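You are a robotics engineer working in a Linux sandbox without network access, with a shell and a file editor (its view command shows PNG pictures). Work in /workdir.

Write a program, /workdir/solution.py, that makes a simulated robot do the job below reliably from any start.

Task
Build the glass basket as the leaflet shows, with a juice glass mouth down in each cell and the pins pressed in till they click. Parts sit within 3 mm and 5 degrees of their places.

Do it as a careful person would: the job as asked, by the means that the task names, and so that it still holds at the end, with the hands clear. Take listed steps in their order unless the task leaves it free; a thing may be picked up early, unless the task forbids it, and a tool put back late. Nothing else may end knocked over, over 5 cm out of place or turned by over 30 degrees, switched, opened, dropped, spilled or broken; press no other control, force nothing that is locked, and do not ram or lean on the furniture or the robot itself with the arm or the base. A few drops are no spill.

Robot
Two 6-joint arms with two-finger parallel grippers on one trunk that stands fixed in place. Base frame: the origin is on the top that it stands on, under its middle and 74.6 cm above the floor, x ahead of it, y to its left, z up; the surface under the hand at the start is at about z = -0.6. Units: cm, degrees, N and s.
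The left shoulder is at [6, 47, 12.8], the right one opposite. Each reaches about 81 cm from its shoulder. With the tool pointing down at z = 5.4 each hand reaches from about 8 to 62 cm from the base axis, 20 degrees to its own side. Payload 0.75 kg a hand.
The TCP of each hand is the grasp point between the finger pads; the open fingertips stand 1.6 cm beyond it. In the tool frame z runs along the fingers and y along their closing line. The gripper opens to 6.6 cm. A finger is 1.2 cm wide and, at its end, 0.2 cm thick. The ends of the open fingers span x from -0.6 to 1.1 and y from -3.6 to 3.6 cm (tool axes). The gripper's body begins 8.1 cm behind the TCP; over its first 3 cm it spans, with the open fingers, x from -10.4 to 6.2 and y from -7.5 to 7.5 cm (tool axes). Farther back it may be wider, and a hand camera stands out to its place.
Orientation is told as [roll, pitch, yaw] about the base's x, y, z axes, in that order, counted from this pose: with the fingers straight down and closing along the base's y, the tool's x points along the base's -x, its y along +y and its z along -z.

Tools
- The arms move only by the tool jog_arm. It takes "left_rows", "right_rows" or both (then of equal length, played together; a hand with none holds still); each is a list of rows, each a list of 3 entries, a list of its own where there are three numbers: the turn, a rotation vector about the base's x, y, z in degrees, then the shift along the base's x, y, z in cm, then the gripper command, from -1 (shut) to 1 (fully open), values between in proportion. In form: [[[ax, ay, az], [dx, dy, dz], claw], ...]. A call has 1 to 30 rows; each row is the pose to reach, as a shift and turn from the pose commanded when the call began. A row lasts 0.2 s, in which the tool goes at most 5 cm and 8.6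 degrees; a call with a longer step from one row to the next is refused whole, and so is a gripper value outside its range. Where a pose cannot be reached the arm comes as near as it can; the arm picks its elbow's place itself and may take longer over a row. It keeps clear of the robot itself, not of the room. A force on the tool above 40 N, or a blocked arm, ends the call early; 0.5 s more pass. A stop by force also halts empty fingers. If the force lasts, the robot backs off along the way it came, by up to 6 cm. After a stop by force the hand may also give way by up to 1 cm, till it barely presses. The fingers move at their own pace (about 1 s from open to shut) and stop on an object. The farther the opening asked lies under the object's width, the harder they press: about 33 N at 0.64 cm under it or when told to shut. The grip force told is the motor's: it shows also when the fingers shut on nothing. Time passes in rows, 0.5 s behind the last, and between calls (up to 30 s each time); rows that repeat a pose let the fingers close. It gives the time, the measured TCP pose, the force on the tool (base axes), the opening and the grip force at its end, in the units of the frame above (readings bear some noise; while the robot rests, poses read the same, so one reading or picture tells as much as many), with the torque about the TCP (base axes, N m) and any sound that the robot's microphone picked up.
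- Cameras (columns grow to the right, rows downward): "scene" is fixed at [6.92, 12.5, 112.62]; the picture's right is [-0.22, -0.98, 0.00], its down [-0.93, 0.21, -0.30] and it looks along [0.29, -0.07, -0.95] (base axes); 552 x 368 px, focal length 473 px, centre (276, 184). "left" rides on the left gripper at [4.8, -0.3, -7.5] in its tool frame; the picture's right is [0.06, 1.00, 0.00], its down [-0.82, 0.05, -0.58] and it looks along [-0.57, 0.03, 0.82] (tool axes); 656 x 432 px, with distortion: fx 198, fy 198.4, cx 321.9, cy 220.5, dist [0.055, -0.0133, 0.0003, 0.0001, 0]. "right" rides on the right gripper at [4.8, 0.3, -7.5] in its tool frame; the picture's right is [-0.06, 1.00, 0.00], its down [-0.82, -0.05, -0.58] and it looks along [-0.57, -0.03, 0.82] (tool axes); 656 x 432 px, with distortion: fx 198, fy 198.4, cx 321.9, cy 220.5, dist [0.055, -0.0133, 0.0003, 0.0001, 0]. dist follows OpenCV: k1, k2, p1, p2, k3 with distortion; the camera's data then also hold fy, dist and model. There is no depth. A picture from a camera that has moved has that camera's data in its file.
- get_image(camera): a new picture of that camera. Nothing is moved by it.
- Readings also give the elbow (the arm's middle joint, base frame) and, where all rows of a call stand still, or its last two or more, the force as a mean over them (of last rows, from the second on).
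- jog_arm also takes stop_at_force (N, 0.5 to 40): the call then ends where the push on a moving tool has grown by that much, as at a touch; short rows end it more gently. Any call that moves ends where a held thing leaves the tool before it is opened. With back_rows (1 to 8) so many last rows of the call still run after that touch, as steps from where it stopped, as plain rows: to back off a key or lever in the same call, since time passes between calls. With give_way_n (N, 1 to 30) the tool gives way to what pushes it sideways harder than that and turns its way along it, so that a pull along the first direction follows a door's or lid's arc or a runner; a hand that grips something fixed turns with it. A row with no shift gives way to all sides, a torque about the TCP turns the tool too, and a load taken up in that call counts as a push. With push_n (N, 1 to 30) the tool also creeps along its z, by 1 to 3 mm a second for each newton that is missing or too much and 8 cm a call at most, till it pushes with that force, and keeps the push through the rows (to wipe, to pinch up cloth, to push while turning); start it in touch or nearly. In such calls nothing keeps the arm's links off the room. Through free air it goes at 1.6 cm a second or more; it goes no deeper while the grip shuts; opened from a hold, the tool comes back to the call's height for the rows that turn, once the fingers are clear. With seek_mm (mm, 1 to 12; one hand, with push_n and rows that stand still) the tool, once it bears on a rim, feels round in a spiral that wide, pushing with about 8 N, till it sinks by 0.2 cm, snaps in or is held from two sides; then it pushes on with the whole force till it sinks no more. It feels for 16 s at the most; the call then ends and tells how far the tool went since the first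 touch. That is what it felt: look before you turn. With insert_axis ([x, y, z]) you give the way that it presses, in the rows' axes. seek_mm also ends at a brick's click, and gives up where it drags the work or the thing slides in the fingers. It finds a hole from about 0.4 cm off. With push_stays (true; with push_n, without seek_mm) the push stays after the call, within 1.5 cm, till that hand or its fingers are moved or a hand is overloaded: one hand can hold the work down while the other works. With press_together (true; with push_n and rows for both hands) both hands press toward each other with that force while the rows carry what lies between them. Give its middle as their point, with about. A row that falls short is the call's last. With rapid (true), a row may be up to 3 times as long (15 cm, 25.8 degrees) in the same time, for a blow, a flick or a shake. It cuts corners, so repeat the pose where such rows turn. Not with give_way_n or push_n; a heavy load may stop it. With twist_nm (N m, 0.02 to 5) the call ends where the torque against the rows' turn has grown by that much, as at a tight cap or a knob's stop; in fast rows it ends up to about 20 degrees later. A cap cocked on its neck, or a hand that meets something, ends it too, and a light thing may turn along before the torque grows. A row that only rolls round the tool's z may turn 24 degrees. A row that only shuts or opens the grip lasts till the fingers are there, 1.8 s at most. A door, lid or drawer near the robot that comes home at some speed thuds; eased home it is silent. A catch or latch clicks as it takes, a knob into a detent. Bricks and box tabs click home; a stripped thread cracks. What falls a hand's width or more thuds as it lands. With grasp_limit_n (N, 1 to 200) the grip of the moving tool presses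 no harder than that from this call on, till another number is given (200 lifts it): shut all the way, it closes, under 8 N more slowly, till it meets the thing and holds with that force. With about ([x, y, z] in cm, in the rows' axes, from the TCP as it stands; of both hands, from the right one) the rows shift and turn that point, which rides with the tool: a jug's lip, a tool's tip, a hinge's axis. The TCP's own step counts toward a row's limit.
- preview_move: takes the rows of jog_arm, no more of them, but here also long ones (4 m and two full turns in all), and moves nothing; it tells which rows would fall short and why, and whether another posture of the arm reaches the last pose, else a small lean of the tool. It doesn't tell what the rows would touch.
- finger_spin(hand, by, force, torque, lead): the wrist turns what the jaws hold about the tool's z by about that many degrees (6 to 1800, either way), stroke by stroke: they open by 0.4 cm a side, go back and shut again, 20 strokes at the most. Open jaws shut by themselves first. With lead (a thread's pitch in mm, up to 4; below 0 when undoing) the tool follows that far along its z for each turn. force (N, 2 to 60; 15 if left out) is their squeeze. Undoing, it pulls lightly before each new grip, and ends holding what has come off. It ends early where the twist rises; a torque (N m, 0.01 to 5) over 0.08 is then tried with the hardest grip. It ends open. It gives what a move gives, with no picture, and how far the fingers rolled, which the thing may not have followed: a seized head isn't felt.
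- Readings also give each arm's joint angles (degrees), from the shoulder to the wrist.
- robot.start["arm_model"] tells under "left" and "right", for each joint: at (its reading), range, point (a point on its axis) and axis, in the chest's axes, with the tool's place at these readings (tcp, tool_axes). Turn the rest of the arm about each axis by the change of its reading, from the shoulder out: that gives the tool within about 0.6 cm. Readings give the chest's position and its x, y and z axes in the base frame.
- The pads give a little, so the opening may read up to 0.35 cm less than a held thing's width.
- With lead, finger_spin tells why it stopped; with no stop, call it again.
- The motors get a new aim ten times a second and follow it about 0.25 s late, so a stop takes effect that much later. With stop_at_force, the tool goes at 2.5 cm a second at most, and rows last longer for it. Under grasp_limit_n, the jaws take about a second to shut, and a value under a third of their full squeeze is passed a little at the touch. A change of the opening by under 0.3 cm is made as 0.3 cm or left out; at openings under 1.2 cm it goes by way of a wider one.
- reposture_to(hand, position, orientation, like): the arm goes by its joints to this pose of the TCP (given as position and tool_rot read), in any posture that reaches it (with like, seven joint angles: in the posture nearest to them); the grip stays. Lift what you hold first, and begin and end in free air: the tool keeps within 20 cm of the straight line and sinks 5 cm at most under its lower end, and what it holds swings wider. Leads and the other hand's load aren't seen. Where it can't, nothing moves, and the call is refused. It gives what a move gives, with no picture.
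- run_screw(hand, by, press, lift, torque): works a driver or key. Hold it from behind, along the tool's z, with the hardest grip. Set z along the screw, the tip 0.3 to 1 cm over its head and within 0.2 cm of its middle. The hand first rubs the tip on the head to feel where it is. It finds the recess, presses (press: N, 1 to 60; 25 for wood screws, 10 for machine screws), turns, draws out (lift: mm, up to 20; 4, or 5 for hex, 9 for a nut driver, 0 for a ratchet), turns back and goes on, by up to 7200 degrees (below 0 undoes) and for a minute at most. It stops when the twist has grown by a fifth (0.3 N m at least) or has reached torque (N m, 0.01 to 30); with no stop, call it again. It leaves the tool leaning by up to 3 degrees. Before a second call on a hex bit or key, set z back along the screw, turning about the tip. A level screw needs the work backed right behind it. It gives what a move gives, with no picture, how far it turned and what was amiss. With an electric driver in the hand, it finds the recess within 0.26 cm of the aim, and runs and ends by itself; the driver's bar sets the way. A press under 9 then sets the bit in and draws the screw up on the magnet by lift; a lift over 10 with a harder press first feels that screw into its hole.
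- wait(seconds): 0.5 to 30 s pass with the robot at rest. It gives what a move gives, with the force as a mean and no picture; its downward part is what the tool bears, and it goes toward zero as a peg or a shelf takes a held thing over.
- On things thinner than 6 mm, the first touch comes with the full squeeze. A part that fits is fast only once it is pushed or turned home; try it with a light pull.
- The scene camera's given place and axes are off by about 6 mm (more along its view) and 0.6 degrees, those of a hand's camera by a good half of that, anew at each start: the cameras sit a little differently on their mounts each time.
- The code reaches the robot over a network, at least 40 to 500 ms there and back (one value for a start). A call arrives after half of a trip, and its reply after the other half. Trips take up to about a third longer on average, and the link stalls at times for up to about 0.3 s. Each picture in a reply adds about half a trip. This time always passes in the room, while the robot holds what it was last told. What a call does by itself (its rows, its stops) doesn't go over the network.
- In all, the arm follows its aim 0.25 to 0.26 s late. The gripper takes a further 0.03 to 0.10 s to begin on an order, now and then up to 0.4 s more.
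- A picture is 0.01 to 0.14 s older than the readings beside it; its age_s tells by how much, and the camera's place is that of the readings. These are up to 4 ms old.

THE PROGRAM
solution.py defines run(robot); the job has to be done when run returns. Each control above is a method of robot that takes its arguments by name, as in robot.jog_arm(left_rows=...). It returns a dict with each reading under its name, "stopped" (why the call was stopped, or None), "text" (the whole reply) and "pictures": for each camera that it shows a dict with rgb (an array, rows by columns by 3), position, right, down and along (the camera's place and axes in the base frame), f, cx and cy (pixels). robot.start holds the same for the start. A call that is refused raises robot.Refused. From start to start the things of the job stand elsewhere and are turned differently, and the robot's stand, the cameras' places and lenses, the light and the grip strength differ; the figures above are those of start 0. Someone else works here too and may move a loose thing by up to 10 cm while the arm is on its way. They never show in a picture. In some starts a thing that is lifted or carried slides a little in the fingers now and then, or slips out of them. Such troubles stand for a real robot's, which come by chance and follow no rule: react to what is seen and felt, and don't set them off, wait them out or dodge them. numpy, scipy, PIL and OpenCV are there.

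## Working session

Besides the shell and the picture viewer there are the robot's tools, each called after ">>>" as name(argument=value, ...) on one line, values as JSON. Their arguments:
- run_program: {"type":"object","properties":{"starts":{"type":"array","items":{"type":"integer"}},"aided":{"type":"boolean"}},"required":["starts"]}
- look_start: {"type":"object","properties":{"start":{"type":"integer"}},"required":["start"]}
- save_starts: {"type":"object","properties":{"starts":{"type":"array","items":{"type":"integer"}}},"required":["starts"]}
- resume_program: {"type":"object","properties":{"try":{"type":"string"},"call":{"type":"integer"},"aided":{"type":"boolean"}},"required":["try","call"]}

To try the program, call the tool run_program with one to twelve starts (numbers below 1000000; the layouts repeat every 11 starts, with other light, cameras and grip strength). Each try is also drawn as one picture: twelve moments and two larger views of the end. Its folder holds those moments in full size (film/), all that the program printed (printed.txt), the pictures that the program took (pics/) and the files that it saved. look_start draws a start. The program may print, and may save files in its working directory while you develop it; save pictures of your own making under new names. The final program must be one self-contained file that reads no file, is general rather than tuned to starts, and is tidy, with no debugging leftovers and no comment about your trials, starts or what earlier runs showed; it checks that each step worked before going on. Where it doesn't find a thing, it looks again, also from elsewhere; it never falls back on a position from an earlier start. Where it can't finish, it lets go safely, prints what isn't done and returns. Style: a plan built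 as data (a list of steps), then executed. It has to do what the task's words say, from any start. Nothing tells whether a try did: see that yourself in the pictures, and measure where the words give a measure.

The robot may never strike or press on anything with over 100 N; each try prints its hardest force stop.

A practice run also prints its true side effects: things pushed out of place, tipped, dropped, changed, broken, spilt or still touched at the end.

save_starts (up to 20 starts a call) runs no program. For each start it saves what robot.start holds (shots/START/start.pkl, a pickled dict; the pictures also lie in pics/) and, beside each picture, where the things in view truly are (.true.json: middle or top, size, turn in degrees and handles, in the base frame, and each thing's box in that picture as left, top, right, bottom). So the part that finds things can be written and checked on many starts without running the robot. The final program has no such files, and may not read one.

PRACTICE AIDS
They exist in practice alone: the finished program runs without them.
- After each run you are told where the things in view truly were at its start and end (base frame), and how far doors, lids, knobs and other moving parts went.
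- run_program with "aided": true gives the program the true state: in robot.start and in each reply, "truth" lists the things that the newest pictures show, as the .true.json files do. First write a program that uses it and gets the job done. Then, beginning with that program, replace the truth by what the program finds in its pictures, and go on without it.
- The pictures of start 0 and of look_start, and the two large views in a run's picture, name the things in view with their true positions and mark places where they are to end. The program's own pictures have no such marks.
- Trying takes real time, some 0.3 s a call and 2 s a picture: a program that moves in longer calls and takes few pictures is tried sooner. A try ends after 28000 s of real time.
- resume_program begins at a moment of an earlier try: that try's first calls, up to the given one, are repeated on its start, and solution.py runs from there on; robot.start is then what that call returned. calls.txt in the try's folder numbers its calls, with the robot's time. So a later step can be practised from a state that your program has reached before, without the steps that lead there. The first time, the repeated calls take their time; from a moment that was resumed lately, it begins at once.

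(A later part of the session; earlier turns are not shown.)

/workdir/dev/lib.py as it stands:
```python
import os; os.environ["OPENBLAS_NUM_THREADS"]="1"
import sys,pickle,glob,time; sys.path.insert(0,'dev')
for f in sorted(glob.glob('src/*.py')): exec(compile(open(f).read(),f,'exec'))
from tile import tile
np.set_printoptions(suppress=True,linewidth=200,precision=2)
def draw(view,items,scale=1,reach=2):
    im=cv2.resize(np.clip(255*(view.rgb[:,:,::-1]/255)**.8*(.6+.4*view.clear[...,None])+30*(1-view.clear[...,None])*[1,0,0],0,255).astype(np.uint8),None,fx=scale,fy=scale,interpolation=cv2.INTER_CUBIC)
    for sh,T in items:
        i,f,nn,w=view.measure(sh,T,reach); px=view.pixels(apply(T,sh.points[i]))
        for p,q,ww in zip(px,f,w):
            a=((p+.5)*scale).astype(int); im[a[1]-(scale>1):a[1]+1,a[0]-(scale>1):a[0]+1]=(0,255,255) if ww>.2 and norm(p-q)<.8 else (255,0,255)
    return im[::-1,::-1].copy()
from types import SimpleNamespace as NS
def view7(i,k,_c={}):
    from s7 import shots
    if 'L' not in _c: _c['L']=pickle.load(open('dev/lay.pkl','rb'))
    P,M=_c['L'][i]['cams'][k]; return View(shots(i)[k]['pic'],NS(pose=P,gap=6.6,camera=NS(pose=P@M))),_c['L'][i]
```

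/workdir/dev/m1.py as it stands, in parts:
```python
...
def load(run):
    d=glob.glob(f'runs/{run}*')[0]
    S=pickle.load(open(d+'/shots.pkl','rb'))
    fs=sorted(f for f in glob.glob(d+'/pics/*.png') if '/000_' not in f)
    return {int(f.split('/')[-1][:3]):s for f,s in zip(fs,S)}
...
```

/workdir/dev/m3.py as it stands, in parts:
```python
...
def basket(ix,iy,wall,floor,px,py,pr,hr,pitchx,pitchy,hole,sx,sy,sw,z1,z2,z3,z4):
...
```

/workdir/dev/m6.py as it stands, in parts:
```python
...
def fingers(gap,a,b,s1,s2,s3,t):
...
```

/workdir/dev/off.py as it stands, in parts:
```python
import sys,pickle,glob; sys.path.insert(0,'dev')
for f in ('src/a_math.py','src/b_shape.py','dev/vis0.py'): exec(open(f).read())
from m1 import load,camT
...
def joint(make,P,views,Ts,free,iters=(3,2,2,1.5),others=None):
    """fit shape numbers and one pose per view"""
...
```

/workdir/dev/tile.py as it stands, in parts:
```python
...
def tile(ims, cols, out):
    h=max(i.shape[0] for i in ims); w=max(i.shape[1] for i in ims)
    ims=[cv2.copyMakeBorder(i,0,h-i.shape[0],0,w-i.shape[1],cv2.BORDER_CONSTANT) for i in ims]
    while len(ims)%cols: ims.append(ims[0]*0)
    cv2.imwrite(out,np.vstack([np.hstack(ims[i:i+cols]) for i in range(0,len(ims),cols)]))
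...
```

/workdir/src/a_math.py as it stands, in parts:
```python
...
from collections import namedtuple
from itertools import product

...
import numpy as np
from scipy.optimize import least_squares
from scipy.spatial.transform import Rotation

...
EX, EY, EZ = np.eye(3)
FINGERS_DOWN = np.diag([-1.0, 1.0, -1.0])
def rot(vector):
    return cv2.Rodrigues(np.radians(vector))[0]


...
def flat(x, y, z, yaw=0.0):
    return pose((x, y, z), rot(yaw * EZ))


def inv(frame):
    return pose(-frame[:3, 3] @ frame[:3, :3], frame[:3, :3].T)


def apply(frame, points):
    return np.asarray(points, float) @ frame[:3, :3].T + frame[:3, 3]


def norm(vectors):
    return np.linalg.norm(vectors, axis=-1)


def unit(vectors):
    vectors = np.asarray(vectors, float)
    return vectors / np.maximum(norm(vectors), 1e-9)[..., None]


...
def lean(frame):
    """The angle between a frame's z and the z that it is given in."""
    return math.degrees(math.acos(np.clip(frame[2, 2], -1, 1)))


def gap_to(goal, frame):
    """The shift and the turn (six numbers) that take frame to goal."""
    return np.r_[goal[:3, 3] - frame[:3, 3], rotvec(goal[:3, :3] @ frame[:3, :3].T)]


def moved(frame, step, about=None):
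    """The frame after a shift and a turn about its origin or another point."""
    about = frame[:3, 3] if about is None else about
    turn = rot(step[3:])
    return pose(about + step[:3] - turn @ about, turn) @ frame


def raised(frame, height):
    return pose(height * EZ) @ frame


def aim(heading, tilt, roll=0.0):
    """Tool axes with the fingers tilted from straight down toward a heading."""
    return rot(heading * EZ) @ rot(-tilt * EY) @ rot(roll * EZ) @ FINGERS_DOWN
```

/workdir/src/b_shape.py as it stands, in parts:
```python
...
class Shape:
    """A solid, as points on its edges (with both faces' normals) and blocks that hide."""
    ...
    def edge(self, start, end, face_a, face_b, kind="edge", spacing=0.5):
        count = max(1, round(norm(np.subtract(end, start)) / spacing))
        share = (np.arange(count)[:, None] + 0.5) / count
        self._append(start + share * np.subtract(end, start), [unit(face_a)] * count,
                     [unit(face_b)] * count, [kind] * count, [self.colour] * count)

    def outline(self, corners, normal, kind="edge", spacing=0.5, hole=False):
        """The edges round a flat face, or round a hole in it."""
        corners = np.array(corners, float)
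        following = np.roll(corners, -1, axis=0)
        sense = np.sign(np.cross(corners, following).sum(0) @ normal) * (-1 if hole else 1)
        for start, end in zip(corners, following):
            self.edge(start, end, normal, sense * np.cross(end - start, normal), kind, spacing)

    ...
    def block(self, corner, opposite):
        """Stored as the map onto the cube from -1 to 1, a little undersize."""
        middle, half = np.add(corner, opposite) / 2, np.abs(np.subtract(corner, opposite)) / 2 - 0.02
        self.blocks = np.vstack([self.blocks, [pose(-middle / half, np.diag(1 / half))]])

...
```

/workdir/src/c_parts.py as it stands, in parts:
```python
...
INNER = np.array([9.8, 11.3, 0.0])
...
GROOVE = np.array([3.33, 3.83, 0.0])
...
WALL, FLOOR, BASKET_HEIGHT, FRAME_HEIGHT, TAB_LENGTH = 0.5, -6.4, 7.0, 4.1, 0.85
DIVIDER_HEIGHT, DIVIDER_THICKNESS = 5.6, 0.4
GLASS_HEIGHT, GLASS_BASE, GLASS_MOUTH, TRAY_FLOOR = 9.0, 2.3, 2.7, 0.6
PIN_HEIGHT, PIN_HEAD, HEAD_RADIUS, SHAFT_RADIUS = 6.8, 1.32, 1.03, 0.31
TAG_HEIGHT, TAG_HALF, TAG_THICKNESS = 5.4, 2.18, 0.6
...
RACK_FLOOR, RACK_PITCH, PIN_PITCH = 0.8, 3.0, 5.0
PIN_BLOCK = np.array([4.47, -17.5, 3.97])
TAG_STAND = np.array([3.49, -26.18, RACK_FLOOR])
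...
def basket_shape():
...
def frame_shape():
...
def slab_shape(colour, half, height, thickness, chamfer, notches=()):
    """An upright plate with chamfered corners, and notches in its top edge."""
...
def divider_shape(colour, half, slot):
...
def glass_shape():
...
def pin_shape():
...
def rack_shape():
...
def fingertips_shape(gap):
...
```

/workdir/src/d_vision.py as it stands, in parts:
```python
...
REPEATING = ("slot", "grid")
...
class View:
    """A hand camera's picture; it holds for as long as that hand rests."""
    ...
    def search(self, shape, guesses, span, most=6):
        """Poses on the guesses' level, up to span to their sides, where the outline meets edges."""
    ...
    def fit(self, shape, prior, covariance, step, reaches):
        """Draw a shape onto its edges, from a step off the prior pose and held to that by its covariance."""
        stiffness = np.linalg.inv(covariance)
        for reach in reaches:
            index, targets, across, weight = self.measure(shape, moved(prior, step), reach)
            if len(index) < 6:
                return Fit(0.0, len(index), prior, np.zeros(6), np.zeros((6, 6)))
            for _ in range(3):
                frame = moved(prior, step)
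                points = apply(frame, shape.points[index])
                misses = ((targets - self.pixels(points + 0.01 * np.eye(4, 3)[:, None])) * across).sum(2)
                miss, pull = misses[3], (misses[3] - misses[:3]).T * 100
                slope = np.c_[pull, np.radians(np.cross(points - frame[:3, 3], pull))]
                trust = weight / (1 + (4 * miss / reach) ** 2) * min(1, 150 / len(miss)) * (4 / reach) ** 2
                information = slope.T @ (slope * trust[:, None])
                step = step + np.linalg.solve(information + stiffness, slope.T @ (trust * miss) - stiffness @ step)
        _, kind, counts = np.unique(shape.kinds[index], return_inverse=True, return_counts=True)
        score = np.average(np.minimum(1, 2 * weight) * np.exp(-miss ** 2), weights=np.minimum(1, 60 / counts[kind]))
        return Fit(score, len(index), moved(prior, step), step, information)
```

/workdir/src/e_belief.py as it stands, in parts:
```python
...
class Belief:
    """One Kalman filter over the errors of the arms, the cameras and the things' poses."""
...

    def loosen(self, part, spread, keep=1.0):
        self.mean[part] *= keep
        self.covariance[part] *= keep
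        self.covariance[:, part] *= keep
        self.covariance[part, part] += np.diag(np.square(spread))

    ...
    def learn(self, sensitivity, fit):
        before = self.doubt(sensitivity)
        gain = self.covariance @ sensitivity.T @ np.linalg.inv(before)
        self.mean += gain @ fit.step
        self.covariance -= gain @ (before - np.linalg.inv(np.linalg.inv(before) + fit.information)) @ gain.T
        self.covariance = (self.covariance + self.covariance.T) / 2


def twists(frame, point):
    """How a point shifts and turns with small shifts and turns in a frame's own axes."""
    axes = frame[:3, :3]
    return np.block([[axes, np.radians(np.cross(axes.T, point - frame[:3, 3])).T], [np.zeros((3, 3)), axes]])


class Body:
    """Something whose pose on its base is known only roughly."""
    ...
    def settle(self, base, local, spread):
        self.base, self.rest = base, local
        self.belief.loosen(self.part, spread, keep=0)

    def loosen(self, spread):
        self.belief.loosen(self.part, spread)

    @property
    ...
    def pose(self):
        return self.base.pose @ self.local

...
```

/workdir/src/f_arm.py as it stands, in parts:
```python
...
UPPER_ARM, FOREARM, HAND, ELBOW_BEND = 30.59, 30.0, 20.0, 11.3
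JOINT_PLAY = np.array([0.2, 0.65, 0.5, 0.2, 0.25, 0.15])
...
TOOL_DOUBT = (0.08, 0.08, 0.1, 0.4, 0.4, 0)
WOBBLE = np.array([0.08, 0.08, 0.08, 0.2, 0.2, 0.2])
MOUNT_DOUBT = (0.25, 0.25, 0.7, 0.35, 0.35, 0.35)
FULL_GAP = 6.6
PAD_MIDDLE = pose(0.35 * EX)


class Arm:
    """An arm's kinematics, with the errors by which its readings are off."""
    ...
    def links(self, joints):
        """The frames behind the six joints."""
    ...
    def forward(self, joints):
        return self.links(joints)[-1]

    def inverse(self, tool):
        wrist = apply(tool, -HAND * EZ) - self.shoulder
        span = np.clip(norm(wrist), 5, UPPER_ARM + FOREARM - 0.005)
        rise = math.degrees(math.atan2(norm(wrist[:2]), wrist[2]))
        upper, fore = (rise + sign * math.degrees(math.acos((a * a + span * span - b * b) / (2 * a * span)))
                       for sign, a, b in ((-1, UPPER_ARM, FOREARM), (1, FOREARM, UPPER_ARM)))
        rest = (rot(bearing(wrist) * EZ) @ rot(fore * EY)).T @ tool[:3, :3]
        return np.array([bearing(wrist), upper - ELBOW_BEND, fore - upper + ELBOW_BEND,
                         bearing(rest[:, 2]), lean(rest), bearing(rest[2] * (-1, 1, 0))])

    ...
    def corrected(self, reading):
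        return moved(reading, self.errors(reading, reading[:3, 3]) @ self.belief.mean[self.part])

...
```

```bash
cd /workdir && python3 - <<'E'
import re
s=open('src/d_vision.py').read()
s=s.replace('''        score = np.average(np.minimum(1, 2 * weight) * np.exp(-miss ** 2), weights=np.minimum(1, 60 / counts[kind]))
''','''        met = np.bincount(kind, np.minimum(1, 2 * weight) * np.exp(-miss ** 2)) / counts
        score = math.exp(np.average(np.log(met + 0.02), weights=np.minimum(counts, 40)))
''')
open('src/d_vision.py','w').write(s)
s=open('src/e_belief.py').read()
s=s.replace('''    def loosen(self, part, spread, keep=1.0):
''','''    def loosen(self, part, spread, keep=1.0):
        spread = np.diag(spread) if np.ndim(spread) == 1 else spread
''').replace("+= np.diag(np.square(spread))","+= spread @ spread.T")
s=s.replace('''    def loosen(self, spread):
        self.belief.loosen(self.part, spread)
''','''    def put(self, base, frame, spread):
        self.settle(base, inv(base.pose) @ frame, spread)

    def loosen(self, spread, about=None):
        """It may have shifted and turned by so much, in its own axes or another frame's."""
        about = np.eye(4) if about is None else inv(self.pose) @ about
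        self.belief.loosen(self.part, twists(about, np.zeros(3)) * spread)
''')
open('src/e_belief.py','w').write(s)
s=open('src/c_parts.py').read()
s+='''

def leaflet_shape():
    sheet = Shape("white")
    sheet.outline([(0, 21.2 * a, 15 + 15 * b) for a, b in CORNERS], -EX, spacing=0.7)
    sheet.face_b = unit(sheet.face_b + 9 * EX)
    sheet.block((0, -21.2, 0), (1.5, 21.2, 32))
    return Shape().add(sheet, pose(0.2 * EZ, rot(24 * EY)))


@cache
def gripper_shape(gap):
    shape = Shape()
    for side in (1, -1):
        for start, end in pairwise((0, 0.7, 1.4, 2.2, 3.0, 4.0, 5.4)):
            back = (start + end) / 2
            shape.box((-0.09 - 0.168 * back, side * gap / 2, 1.6 - end),
                      (0.86 + 0.226 * back, side * (gap / 2 + 0.22 + 0.36 * back), 1.6 - start), 2)
        shape.box((-2.4, side * gap / 2, -8), (3.3, side * (gap / 2 + 3), -4.5), 2)
    for corner, opposite in (((-2.8, -7.7, -10.7), (3.3, 7.7, -7.8)), ((3, -1.7, -10), (6.4, 1.7, -7.2)),
                             ((-11.5, -2.5, -14.5), (-3, 2.5, -9.5)), ((-3.3, -3.3, -22.5), (3.3, 3.3, -10.5))):
        shape.box(corner, opposite, 2)
    return shape
'''
open('src/c_parts.py','w').write(s)
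s=open('src/a_math.py').read()
s=s.replace("from itertools import product","from functools import cache\nfrom itertools import product").replace("from scipy.optimize import least_squares\n","")
s+='''

def pairwise(items):
    return zip(items, items[1:])
'''
open('src/a_math.py','w').write(s)
s=open('src/f_arm.py').read()
s=s.replace('''PAD_MIDDLE = pose(0.35 * EX)
''','''FINGERTIPS = pose((0.38, 0, 1.6))
JOINT_LOW = np.array([-170, -25, 24, -155, 15, -170])
JOINT_HIGH = np.array([170, 69, 160, 155, 123, 170])
JOINT_EASE = np.array([10, 15, 25, 40, 15, 50])
''').replace('''    def inverse(self, tool):
''','''    def inverse(self, tool, longest=UPPER_ARM + FOREARM - 0.005):
''').replace("5, UPPER_ARM + FOREARM - 0.005)\n        rise","5, longest)\n        rise")
s+='''

def strain(joints):
    """Nothing for an easy posture, up to 1 for each joint near its limit, and much beyond it."""
    spare = np.minimum(joints - JOINT_LOW, JOINT_HIGH - joints) / JOINT_EASE
    return (np.maximum(1 - spare, 0) ** 2 + 100 * np.maximum(-spare, 0)).sum()


class Trouble(Exception):
    """A step did not go as it should."""


class Hand(Body):
    """A gripper and its camera. Its poses are true ones, not the arm's readings."""

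    def __init__(self, robot, belief, side):
        start, picture = robot.start, robot.start["pictures"][side]
        self.robot, self.side = robot, side
        self.arm = Arm(belief, np.add(start["chest position"], start["arm_model"][side]["point"][1]))
        self.arm.take(self.reading_in(start))
        self.wobble = Body(belief, self.arm, np.eye(4), WOBBLE)
        super().__init__(belief, self.wobble, np.eye(4), TOOL_DOUBT)
        mount = pose(picture["position"], np.array([picture[key] for key in ("right", "down", "along")]).T)
        self.camera = Body(belief, self, inv(self.arm.reading) @ mount, MOUNT_DOUBT)
        self.gap, self.opening = start[side + "_finger_gap"], FULL_GAP
        self.slack, self.view, self.load = np.zeros(6), None, None

    def reading_in(self, reply):
        turn = Rotation.from_euler("xyz", reply[self.side + "_tool_rot"], degrees=True)
        return pose(reply[self.side + "_position"], turn.as_matrix() @ FINGERS_DOWN)

    def take(self, reply):
        reading = self.reading_in(reply)
        keep = math.exp(-norm(gap_to(reading, self.arm.reading) / (20, 20, 20, 50, 50, 50)))
        self.belief.loosen(self.wobble.part, WOBBLE * math.sqrt(1 - keep ** 2), keep)
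        self.arm.take(reading)
        self.gap, self.view = reply[self.side + "_finger_gap"], None

    def look(self):
        if self.view is None:
            self.view = View(self.robot.get_image(camera=self.side)["pictures"][self.side], self)
        return self.view

    def joints_for(self, goal):
        reading = goal
        for _ in range(3):
            reading = goal @ inv(self.wobble.local @ self.local) @ inv(self.arm.corrected(reading)) @ reading
        return self.arm.inverse(reading)

    def solid(self, tool, gap):
        """The gripper at a pose, with the forearm behind it."""
        return Shape().add(gripper_shape(round(gap, 1)), tool).add(FOREARM_SHAPE, self.arm.links(self.arm.inverse(tool))[3])

    def play(self, path, free=True, **options):
        """Run through joint angles, each command leading by the play that friction gives its joint.

        After a move in free air, what the arm is still off counts as sag and is made up for in the next.
        """
        arm, last, slack = self.arm, self.arm.joints, self.slack
        commands = [arm.forward(last + slack)]
        for joints in path:
            step = joints - last
            slack = slack + np.minimum(np.abs(step) / 0.12, 1) ** 2 * (JOINT_PLAY * np.sign(step) - slack)
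            start, way, last = commands[-1], gap_to(arm.forward(joints + slack), commands[-1]), joints
            count = math.ceil(max(norm(way[:3]) / 4.9, norm(way[3:]) / 8.4, 1e-3))
            commands += [moved(start, way * (k + 1) / count) for k in range(count)]
        for first in range(0, len(commands) - 1, 30):
            ways = [gap_to(command, commands[first]) for command in commands[first + 1:first + 31]]
            rows = [[way[3:].tolist(), way[:3].tolist(), float(2 * self.opening / FULL_GAP - 1)] for way in ways]
            reply = self.robot.jog_arm(**{self.side + "_rows": rows}, **options)
            self.take(reply)
            if reply["stopped"]:
                self.slack = np.zeros(6)
                raise Trouble(f"the {self.side} arm was stopped: {reply['stopped']}")
        self.slack = slack if free else last + slack - arm.joints
        return reply

    def swing(self, corners):
        """Go from one set of joint angles to the next, easing in and out."""
        path = []
        for start, end in pairwise([self.arm.joints] + corners):
            way = gap_to(self.arm.forward(end), self.arm.forward(start))
            count = 1 + math.ceil(max(norm(way[:3]) / 2.8, norm(way[3:]) / 5.2))
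            path += [start + (end - start) * (1 - math.cos(math.pi * (k + 1) / count)) / 2 for k in range(count)]
        self.play(path + path[-1:])

    def slide(self, goal, pace=0.8, free=True):
        """Go in a straight line, by pace cm a row."""
        start, way = self.pose, gap_to(goal, self.pose)
        count = math.ceil(max(norm(way[:3]) / pace, norm(way[3:]) / 4, 1))
        path = [self.joints_for(moved(start, way * (k + 1) / count)) for k in range(count)]
        return self.play(path + path[-1:], free)

    def trim(self, goal, within=0.12, point=FINGERTIPS):
        """Bring a point of the tool over its goal; its height matters less."""
        for _ in range(4):
            if norm(gap_to(goal @ point, self.pose @ point) / (1, 1, 2.5, 10, 10, 10)) < within:
                break
            self.slide(goal)

    def grip(self, opening, **options):
        self.opening = np.clip(opening, 0, FULL_GAP)
        self.play([self.arm.joints] * 3, free=False, **options)
'''
open('src/f_arm.py','w').write(s)
E
cat >> src/c_parts.py <<'E'


FOREARM_SHAPE = Shape()
FOREARM_SHAPE.box((-2.5, -3, -28), (2.5, 3, 2.5), 3)
E
cat > src/g_scene.py <<'E'


# ---------------------------------------------------------------- the things on the table

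Kind = namedtuple("Kind", "name shape height turns grips", defaults=((0,), ()))
Grip = namedtuple("Grip", "tool width spare cost skew", defaults=(0,))
ROUND, EITHER_WAY = tuple(range(0, 360, 15)), (0, 180)
SEATED = (0.05, 0.05, 0.02, 0.5, 0.5, 0.5)
NUDGED = (0.25, 0.25, 0.01, 0.02, 0.02, 0.8)
ANYWHERE = (5, 5, 0.03, 0.05, 0.05, 15)
SLIPPED = (0.3, 0.03, 0.3, 0.7, 4, 0.7)
WIDE_REACHES, CLOSE_REACHES = (12, 8, 6, 4, 4, 3, 2, 2), (6, 4, 3, 2, 2)


def pinch(tip, heading, tilt):
    return pose(tip, aim(heading, tilt)) @ inv(FINGERTIPS)


def overturned(height):
    return pose(-height * EZ, rot(180 * EX))


def divider_grips(offsets):
    return [Grip(pinch((0, -offset, -1.9 + 0.06 * abs(skew)), 90, tilt), DIVIDER_THICKNESS, 1.3,
                 (offset / 7) ** 2 + ((tilt - 20) / 35) ** 2 + (skew / 9) ** 2, skew)
            for offset, tilt, skew in product(offsets, (10, 20, 30, 38), (0, 4, -4, 8, -8, 12, -12))]


GLASS_GRIPS = [Grip(pinch(-2.3 * EZ, 0, tilt), 2 * GLASS_BASE + 0.2, 2, ((tilt - 10) / 35) ** 2) for tilt in (0, 10, 20, 28, 36)]
MOUTH_GRIPS = [Grip(overturned(GLASS_HEIGHT) @ pinch(-2.3 * EZ, 0, tilt), 2 * GLASS_MOUTH, 2, (tilt / 20) ** 2) for tilt in (0, 10)]
FRAME_GRIPS = [Grip(pinch((0, INNER[1] + WALL / 2, -2.8), heading, tilt), WALL, 1.6, ((tilt - 10) / 35) ** 2)
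               for heading, tilt in product((0, 180), (0, 10, 20))]
PIN_GRIPS = [Grip(pinch(-0.75 * EZ, 0, tilt) @ pose(0.7 * EZ), 2 * HEAD_RADIUS, 1.5, ((tilt - 25) / 35) ** 2) for tilt in (15, 25, 35, 42)]
TAG_GRIPS = [Grip(pinch(-1.1 * EZ, 0, tilt) @ pose(0.8 * EZ), 2 * TAG_HALF, 1.6, ((tilt - 15) / 35) ** 2) for tilt in (5, 15, 25, 35)]

BASKET = Kind("basket", basket_shape(), BASKET_HEIGHT)
RACK = Kind("rack", rack_shape(), 0)
LEAFLET = Kind("leaflet", leaflet_shape(), 0)
FRAME = Kind("frame", frame_shape(), FRAME_HEIGHT + TAB_LENGTH, EITHER_WAY, FRAME_GRIPS)
LONG_DIVIDER = Kind("long divider", divider_shape("blue", INNER[1] - 0.1, GROOVE[1]), DIVIDER_HEIGHT,
                    EITHER_WAY, divider_grips((0, 1.2, 5.6)))
SHORT_DIVIDER = Kind("short divider", Shape().add(divider_shape("yellow", INNER[0] - 0.1, GROOVE[0]), overturned(DIVIDER_HEIGHT)),
                     DIVIDER_HEIGHT, EITHER_WAY, divider_grips((-0.6, 0.3, 4.7)))
GLASS = Kind("glass", glass_shape(), GLASS_HEIGHT, ROUND, GLASS_GRIPS)
PIN = Kind("pin", pin_shape(), PIN_HEIGHT, ROUND, PIN_GRIPS)
TAG = Kind("tag", slab_shape("orange", TAG_HALF, TAG_HEIGHT, TAG_THICKNESS, 0.3), TAG_HEIGHT, (0,), TAG_GRIPS)
LANDMARKS = (BASKET.name, RACK.name, FRAME.name)

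IN_RACK = ([(kind, pose((k * RACK_PITCH, 0, RACK_FLOOR + DIVIDER_HEIGHT)))
            for k, kind in enumerate((LONG_DIVIDER, LONG_DIVIDER, SHORT_DIVIDER, SHORT_DIVIDER))]
           + [(PIN, pose(PIN_BLOCK * (1, 1, 0) + (a * PIN_PITCH / 2, b * PIN_PITCH / 2, RACK_FLOOR + PIN_HEIGHT)))
              for a, b in product((-1, 1), repeat=2)]
           + [(TAG, pose(TAG_STAND + TAG_HEIGHT * EZ))])


def clearance(points, blocks):
    """The least distance from the points to the blocks; below zero inside one."""
    halves = 1 / norm(blocks[:, :3, :3])
    middle = points.mean(0)
    near = ((np.abs(blocks[:, :3, :3] @ middle + blocks[:, :3, 3]) - 1) * halves).max(1) < norm(points - middle).max() + 3
    blocks, halves = blocks[near], halves[near]
    inside = (points @ blocks[:, :3, :3].reshape(-1, 3).T).reshape(len(points), len(blocks), 3) + blocks[:, :3, 3]
    beyond = (np.abs(inside) - 1) * halves
    return np.maximum(np.maximum(beyond[..., 0], beyond[..., 1]), beyond[..., 2]).min(initial=3)


class Thing(Body):
    def __init__(self, belief, kind, base, local, spread):
        super().__init__(belief, base, local, spread)
        self.kind, self.built_in = kind, False


class Scene:
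    """The hands and all the things found so far."""

    def __init__(self, robot):
        self.belief, self.things = Belief(), []
        self.left, self.right = self.hands = [Hand(robot, self.belief, side) for side in ("left", "right")]
        self.table = Body(self.belief, self.belief, pose(-0.6 * EZ), (0, 0, 1, 0.1, 0.1, 0))

    def other(self, hand):
        return self.left if hand is self.right else self.right

    def all(self, kind):
        return [thing for thing in self.things if thing.kind is kind]

    def the(self, kind):
        return self.all(kind)[0]

    def add(self, kind, base, local, spread):
        self.things.append(Thing(self.belief, kind, base, local, spread))
        return self.things[-1]

    def surroundings(self, hand, *left_out):
        """The blocks of all that a hand can hit, or that can hide something from it."""
        other, shape = self.other(hand), Shape()
        shape.add(other.solid(other.pose, other.gap), edges=False)
        shape.block((-8, -6, 0), (6.5, 6, 15))
        shape.block((-50, -90, -20), (90, 90, self.table.pose[2, 3] - 0.1))
        for thing in self.things:
            if thing not in left_out:
                shape.add(thing.kind.shape, thing.pose, edges=False)
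        return shape

    def model(self, hand, thing):
        """A thing's shape with what stands in it, amid its surroundings."""
        back = inv(thing.pose)
        shape = Shape().add(thing.kind.shape).add(self.surroundings(hand, thing), back, edges=False)
        if thing.kind is RACK:
            for part in self.things:
                if part.base is thing:
                    shape.add(part.kind.shape, part.local)
        return shape

    def sensitivity(self, hand, thing):
        point = thing.pose[:3, 3]
        result = thing.sensitivity(point) - hand.camera.sensitivity(point)
        if thing.kind.name not in LANDMARKS or thing.base in self.hands:
            result[:, :thing.part.start] = result[:, thing.part.stop:] = 0
        return result

    def sight(self, hand, thing, least=0.45, tries=8):
        """Refine a thing's pose from a hand's picture. Tells whether it is there."""
        view, shape, prior = hand.look(), self.model(hand, thing), thing.pose
        sensitivity = self.sensitivity(hand, thing)
        doubt = self.belief.doubt(sensitivity)
        best = view.fit(shape, prior, doubt, np.zeros(6), CLOSE_REACHES)
        for k, step in enumerate(np.random.default_rng(0).multivariate_normal(np.zeros(6), 2 * doubt, tries)):
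            if best.score < 0.68:
                best = max(best, view.fit(shape, prior, doubt, step * (k > 0), WIDE_REACHES), key=lambda fit: fit.score)
        if best.score < least or best.count < 20:
            return False
        self.belief.learn(sensitivity, best)
        return True

    def seek(self, hand, thing, span, turn, least=0.5):
        """Search a hand's picture for a thing that has kept its level. Tells whether it is found."""
        view, shape, before, fits = hand.look(), self.model(hand, thing), thing.pose, []
        guesses = [moved(before, np.r_[0, 0, 0, yaw * EZ]) for yaw in range(-turn, turn + 1, 4)]
        for guess in view.search(shape, guesses, span, 10):
            thing.put(thing.base, guess, ANYWHERE)
            doubt = self.belief.doubt(self.sensitivity(hand, thing))
            fits.append((view.fit(self.model(hand, thing), guess, doubt, np.zeros(6), WIDE_REACHES), guess))
        best, guess = max(fits, key=lambda entry: entry[0].score * min(1, entry[0].count / 60))
        found = best.score > least and best.count > 30
        thing.put(thing.base, guess if found else before, ANYWHERE)
        if found:
            self.belief.learn(self.sensitivity(hand, thing), best)
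        return found

    def calibrate(self, hand):
        """Find how the camera sits on its mount, from the fingertips in its picture."""
        view, tool, shape = hand.look(), hand.pose, fingertips_shape(hand.gap)
        view.clear[:] = 1
        sensitivity = hand.sensitivity(tool[:3, 3]) - hand.camera.sensitivity(tool[:3, 3])
        best = max((view.fit(shape, tool, self.belief.doubt(sensitivity), np.r_[depth * hand.camera.pose[:3, 2], 0, 0, 0],
                             (16,) + WIDE_REACHES) for depth in (-1.4, -0.7, 0, 0.7, 1.4)), key=lambda fit: fit.score)
        hand.view = None
        if best.score > 0.65:
            self.belief.learn(sensitivity, best)
        return best.score > 0.65
E
cat > src/h_moves.py <<'E'


# ---------------------------------------------------------------- getting about

def room(hand, tool, gap, blocks, loaded=False):
    points = hand.solid(tool, gap).points
    if loaded and hand.load:
        shape = hand.load.kind.shape
        own = shape.points[~np.isin(shape.kinds, REPEATING)]
        points = np.vstack([points, apply(tool @ hand.load.local, own[::1 + len(own) // 150])])
    return clearance(points, blocks)


def travel(scene, hand, goal):
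    """Take a hand and its load to a pose, rising as far as it takes to pass over things."""
    arm, blocks = hand.arm, scene.surroundings(hand, hand.load).blocks
    ends = [arm.inverse(hand.pose), arm.inverse(goal)]

    def risk(start, end):
        way = gap_to(arm.forward(end), arm.forward(start))
        length = norm(way[:3]) + norm(way[3:]) / 6
        path = np.linspace(start, end, 2 + int(length / 2))
        rooms = np.array([room(hand, arm.forward(joints), hand.gap, blocks, True) for joints in path])
        return length * (0.05 + np.mean(np.maximum(2 - rooms, 0) ** 3) + 0.05 * strain(end))

    lifts = [[arm.inverse(raised(tool, height), 58.5) if height else end for height in (0, 4, 8, 13)]
             for tool, end in zip((hand.pose, goal), ends)]
    risks = [[risk(end, lift) for lift in own] for own, end in zip(lifts, ends)]
    first, last = min(product(range(4), repeat=2), key=lambda pair: risks[0][pair[0]] + risks[1][pair[1]]
                      + risk(lifts[0][pair[0]], lifts[1][pair[1]]))
    corners = [arm.forward(own[k]) for own, k in zip(lifts, (first, last)) if k]
    hand.swing([hand.joints_for(tool) for tool in corners + [goal]])


def vantage(scene, hand, point, distance, heading, tilt):
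    """A pose near the one asked for from which the hand sees a point free of its fingers."""
    blocks = scene.surroundings(hand, hand.load).blocks
    sight_line = pose(apply(hand.camera.local, 0 * EZ) + distance * unit((-0.1, 0, 1)))

    def option(turn, lift):
        tool = pose(point, aim(heading + turn, tilt + lift)) @ inv(sight_line)
        crowding = max(0, 3 - room(hand, tool, hand.gap, blocks, True))
        return (turn / 60) ** 2 + (lift / 20) ** 2 + strain(hand.arm.inverse(tool)) + 5 * crowding, tool

    return min((option(*pair) for pair in product(range(-60, 61, 15), range(-24, 33, 8))), key=lambda entry: entry[0])[1]


def look_at(scene, hand, point, distance, heading, tilt):
    goal = vantage(scene, hand, point, distance, heading, tilt)
    if norm(gap_to(goal, hand.pose) / (2, 2, 2, 8, 8, 8)) > 1:
        travel(scene, hand, goal)
    if hand.load is None and hand.opening < FULL_GAP:
        hand.grip(FULL_GAP)


def inward(hand):
    """+1 if the other arm is to this one's left, else -1."""
    return -np.sign(hand.arm.shoulder[1])


def stand_by(scene, hand):
    """Park a hand on its own side, watching the basket."""
    look_at(scene, hand, apply(scene.the(BASKET).pose, 0 * EZ), 38, 70 * inward(hand), 42)


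def best_turn(hand, kind, frame, grip, gap, rise, blocks):
    """The cost and the tool's pose for the easiest of a part's like-looking turns."""
    options = []
    for yaw in kind.turns:
        tool = frame @ flat(0, 0, 0, yaw) @ grip
        options.append((sum(strain(hand.arm.inverse(raised(tool, height))) for height in (0, rise)) / 2, tool))
    best = (math.inf, None)
    for cost, tool in sorted(options, key=lambda entry: entry[0]):
        if cost < min(best[0], 12):
            cost += (hand.arm.inverse(tool)[5] / 200) ** 2 + 15 * max(0, 0.6 - room(hand, tool, gap, blocks)) ** 2
            best = min(best, (cost, tool), key=lambda entry: entry[0])
    return best


def skewed(grip):
    """The tool's pose for picking: it may lean across a plate, which comes in line as it lifts."""
    return moved(grip.tool, np.r_[0, 0, 0, grip.skew * EY], apply(grip.tool, 0.9 * EZ))


def choose_grip(scene, part, target, rise_out, rise_in):
    options = []
    for hand in scene.hands:
        blocks = scene.surroundings(hand, part).blocks[len(hand.solid(hand.pose, 0).blocks):]
        for grip in part.kind.grips:
            out, tool = best_turn(hand, part.kind, part.pose, skewed(grip), min(FULL_GAP, grip.width + grip.spare), rise_out, blocks)
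            if tool is not None:
                into = best_turn(hand, part.kind, target, grip.tool, grip.width + 0.7, rise_in, blocks)[0]
                options.append((grip.cost + out + into, hand, grip, inv(part.pose) @ tool))
    return min(options, key=lambda entry: entry[0])
E
cat > dev/t5.py <<'E'
from lib import *
L=pickle.load(open('dev/lay.pkl','rb'))
def mkscene(i):
    st=pickle.load(open(f'shots/{i}/start.pkl','rb')); sc=Scene(NS(start=st)); sc.table.rest=L[i]['table']
    for k,n in ((BASKET,'b'),(RACK,'r'),(FRAME,'f')): sc.add(k,sc.table,inv(sc.table.pose)@L[i]['T'][n],SEATED)
    for k,P in IN_RACK: sc.add(k,sc.the(RACK),P,SEATED)
    return sc
if __name__=='__main__':
  ims=[]
  for i in range(11):
    sc=mkscene(i); v,_=view7(i,4); sc.left.view=v; lf=sc.add(LEAFLET,sc.table,flat(54,38,0),ANYWHERE); ok=sc.seek(sc.left,lf,6,16,.3)
    print(i,ok,gap_to(inv(sc.the(RACK).pose)@lf.pose@pose(-21.2*EY),np.eye(4))[[0,1,5]],round(v.fit(LEAFLET.shape,lf.pose,np.eye(6)*1e-4,np.zeros(6),(2,)).score,2),end=' '); 
    if i<4: ims.append(draw(v,[(LEAFLET.shape,lf.pose)]))
    B=sc.the(BASKET); t=time.time()
    for p,P in zip(sc.things[3:7],(flat(3.33,0,-.8),flat(-3.33,0,-.8),flat(0,-3.83,-.8,90),flat(0,3.83,-.8,90))):
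        c,h,g,T=choose_grip(sc,p,B.pose@P,3.3,7); tip=g.tool@FINGERTIPS
        print(f'| {c:.1f} {h.side[0]} o{-tip[1,3]:.1f} t{180-lean(tip):.0f} s{g.skew} e{h.arm.inverse(p.pose@T)[2]:.0f}',end=' '); p.settle(B,P,SEATED)
    print('%.1fs'%(time.time()-t))
  tile(ims,2,'v/a.png')
E
rm -f v/a.png; python3 --version; python3 dev/t5.py
```

```text
Python 3.13.15
0 True [14.37  8.78  6.02] 0.59 | 0.3 r o-0.0 t30 s0 e51 | 0.5 r o1.2 t30 s-4 e47 | 1.2 r o4.7 t30 s-4 e44 | 2.2 r o4.7 t38 s-8 e43 0.5s
1 True [ 8.41 14.96  2.23] 0.56 | 0.1 l o1.2 t20 s0 e50 | 0.3 l o-0.0 t30 s0 e49 | 0.8 l o-0.6 t38 s4 e50 | 1.1 l o4.7 t30 s4 e46 0.4s
2 True [ 2.66 13.99  1.26] 0.63 | 0.2 r o1.2 t20 s0 e48 | 0.3 r o1.2 t30 s0 e51 | 0.9 r o-0.6 t38 s-4 e47 | 1.3 r o4.7 t30 s-4 e40 0.4s
3 True [ 4.15 13.95  0.79] 0.56 | 0.2 l o-0.0 t20 s0 e58 | 0.2 l o1.2 t20 s0 e49 | 0.7 l o-0.6 t30 s4 e47 | 1.3 l o-0.6 t38 s4 e38 0.6s
4 True [ 5.8  14.69  4.23] 0.52 | 0.2 l o1.2 t20 s0 e48 | 0.5 l o1.2 t30 s0 e45 | 1.1 l o4.7 t30 s4 e46 | 2.4 l o4.7 t30 s8 e33 0.4s
5 True [ 7.73 15.61 -2.9 ] 0.52 | 0.2 r o1.2 t20 s0 e45 | 0.5 r o1.2 t30 s0 e45 | 1.1 r o4.7 t30 s-4 e47 | 1.9 l o4.7 t38 s4 e35 0.5s
6 True [15.04 10.93  2.36] 0.55 | 0.2 l o1.2 t20 s0 e47 | 0.4 l o1.2 t30 s0 e49 | 0.9 l o-0.6 t38 s4 e45 | 1.4 l o4.7 t38 s4 e48 0.4s
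7 True [ 6.17 13.99  9.09] 0.67 | 0.3 r o1.2 t30 s0 e50 | 0.5 r o1.2 t30 s-4 e43 | 1.1 r o4.7 t30 s-4 e46 | inf r o0.3 t38 s-12 e33 0.4s
8 True [ 4.14 14.19 -0.25] 0.62 | 0.1 l o-0.0 t20 s0 e66 | 0.1 l o-0.0 t20 s0 e57 | 0.3 l o0.3 t20 s0 e46 | 0.5 l o-0.6 t30 s0 e43 0.5s
9 True [ 6.04 14.04  2.5 ] 0.54 | 0.3 l o1.2 t20 s0 e48 | 0.6 l o-0.0 t30 s4 e47 | 1.2 r o4.7 t30 s-4 e42 | 2.9 l o4.7 t30 s12 e39 0.4s
10 True [ 1.15 15.11 -1.06] 0.55 | 0.2 l o1.2 t20 s0 e49 | 0.4 l o-0.0 t30 s0 e46 | 0.9 l o-0.6 t38 s4 e46 | 2.6 l o-0.6 t38 s12 e42 0.4s
```

```bash
cd /workdir && python3 - <<'E'
s=open('src/d_vision.py').read()
s=s.replace('''                "blue":''','''                "paper": lambda: cv2.morphologyEx(np.minimum(r, b), cv2.MORPH_CLOSE, np.ones((9, 9))) / 2,
                "blue":''')
open('src/d_vision.py','w').write(s)
s=open('src/c_parts.py').read()
s=s.replace('sheet = Shape("white")','sheet = Shape("paper")')
open('src/c_parts.py','w').write(s)
s=open('src/g_scene.py').read()
s=s.replace("for tilt in (0, 10, 20, 28, 36)]","for tilt in (0, 10, 20, 28, 35, 42)]").replace("for tilt in (15, 25, 35, 42)]","for tilt in (15, 25, 35, 45, 53, 60, 67)]")
open('src/g_scene.py','w').write(s)
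E
rm -f v/a.png; python3 dev/t5.py | cut -c1-40
```

```text
0 True [14.54  8.73  5.9 ] 0.51 | 0.3 r 
1 True [ 8.51 14.79  2.25] 0.58 | 0.1 l 
2 True [ 2.76 13.94  1.28] 0.62 | 0.2 r 
3 True [ 4.23 13.93  0.78] 0.59 | 0.2 l 
4 True [ 5.9  14.7   4.24] 0.55 | 0.2 l 
5 True [ 7.82 15.59 -2.88] 0.53 | 0.2 r 
6 True [ 4.82 15.69 -3.24] 0.55 | 0.2 l 
7 True [ 4.61 14.75  4.18] 0.7 | 0.3 r o
8 True [ 4.23 14.23 -0.18] 0.6 | 0.1 l o
9 True [ 4.67 14.59  0.35] 0.54 | 0.3 l 
10 True [ 1.23 15.14 -1.03] 0.55 | 0.2 l
```

View /workdir/v/a.png

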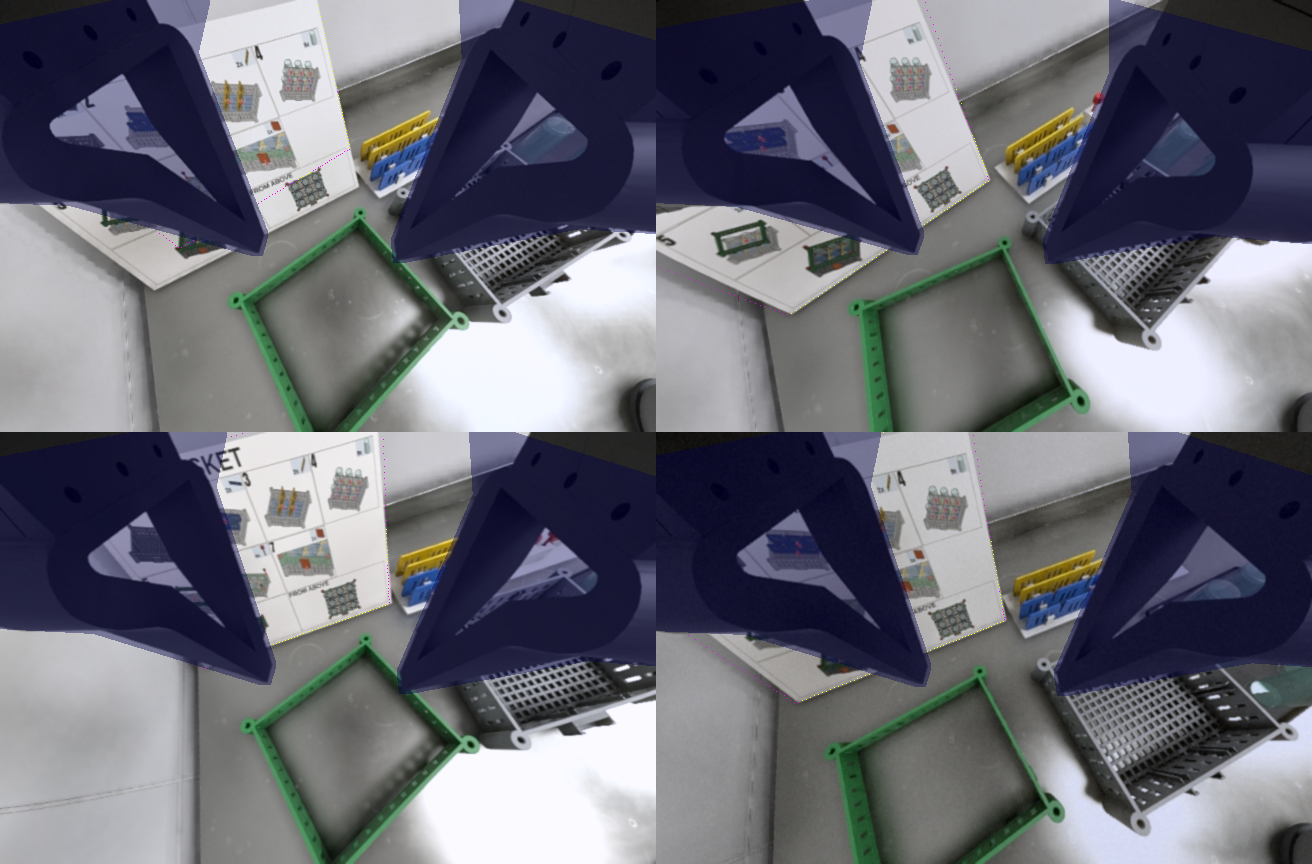

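```bash
cd /workdir && python3 - <<'E'
s=open('src/c_parts.py').read()
i=s.index('def leaflet_shape'); j=s.index('@cache')
s=s[:i]+'''def leaflet_shape(half=21.2, slant=24):
    sheet = Shape("paper")
    sheet.edge(-half * EY, half * EY, -EX, 9 * EX - EZ, "foot", 0.4)
    for side in (EY, -EY):
        sheet.edge(half * side, half * side + 10 * EZ, -EX, 9 * EX + side, "side", 0.25)
    sheet.block((0, -half, 0), (1.5, half, 32))
    return Shape().add(sheet, pose(0.2 * EZ, rot(slant * EY)))


'''+s[j:]
open('src/c_parts.py','w').write(s)
E
cat > /tmp/a.py <<'E'
import sys; sys.path.insert(0,'dev')
from t5 import *
for sl in (15,18,20,22,24):
  o=[]
  for i in range(11):
    sc=mkscene(i); v,_=view7(i,4); sc.left.view=v; sh=leaflet_shape(21.2,sl); lf=sc.add(LEAFLET._replace(shape=sh),sc.table,flat(54,38,0),ANYWHERE); ok=sc.seek(sc.left,lf,6,16,.3)
    o.append([*gap_to(inv(sc.the(RACK).pose)@lf.pose@pose(-21.2*EY),np.eye(4))[[0,1,5]],v.fit(sh,lf.pose,np.eye(6)*1e-4,np.zeros(6),(2,)).score])
  print(sl,np.array(o).T)
E
python3 /tmp/a.py
```

```text
15 [[ 3.69  8.5   2.75  4.22  5.88  7.55  4.81  4.58  4.23  4.66  1.23]
 [12.83 15.   13.84 14.2  14.96 10.17 15.25 15.02 13.8  14.77 14.72]
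 [-1.31  2.25  1.22  0.75  4.22 -2.89 -3.26  4.13 -0.19  0.34 -1.04]
 [ 0.52  0.49  0.62  0.54  0.58  0.46  0.52  0.6   0.48  0.54  0.43]]
18 [[ 3.75  8.51  2.75  4.24  5.89  7.82  4.81  4.59  4.22  4.66  1.23]
 [13.65 14.89 13.76 13.62 14.84 15.53 15.19 14.85 14.43 14.67 15.12]
 [-1.32  2.26  1.23  0.74  4.23 -2.9  -3.26  4.14 -0.19  0.34 -1.04]
 [ 0.53  0.53  0.68  0.47  0.61  0.49  0.55  0.67  0.56  0.58  0.47]]
20 [[ 3.75  8.52  2.77  4.24  5.95  7.82  4.8   4.6   4.23  4.68  1.23]
 [13.62 14.77 13.71 13.61 14.22 15.42 15.15 14.75 14.3  14.27 14.97]
 [-1.33  2.24  1.24  0.73  4.23 -2.91 -3.26  4.13 -0.17  0.32 -1.03]
 [ 0.55  0.55  0.74  0.49  0.51  0.53  0.56  0.7   0.58  0.48  0.5 ]]
22 [[ 3.75  8.55  2.76  4.25  5.96  7.85  4.81  4.61  4.23  4.7   1.23]
 [13.61 14.65 13.66 13.6  14.33 15.18 15.15 14.65 14.18 14.23 14.87]
 [-1.33  2.23  1.24  0.72  4.2  -2.94 -3.26  4.09 -0.19  0.3  -1.04]
 [ 0.58  0.57  0.81  0.53  0.51  0.56  0.59  0.76  0.6   0.53  0.55]]
24 [[ 3.76  8.58  2.76  4.26  5.97  7.87  4.81  4.61  4.23  4.7   1.25]
 [13.63 14.57 13.58 13.58 14.41 15.11 15.17 14.57 14.05 14.22 14.69]
 [-1.33  2.22  1.25  0.71  4.17 -2.95 -3.27  4.07 -0.21  0.29 -1.05]
 [ 0.64  0.67  0.88  0.62  0.64  0.66  0.63  0.83  0.63  0.6   0.61]]
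```

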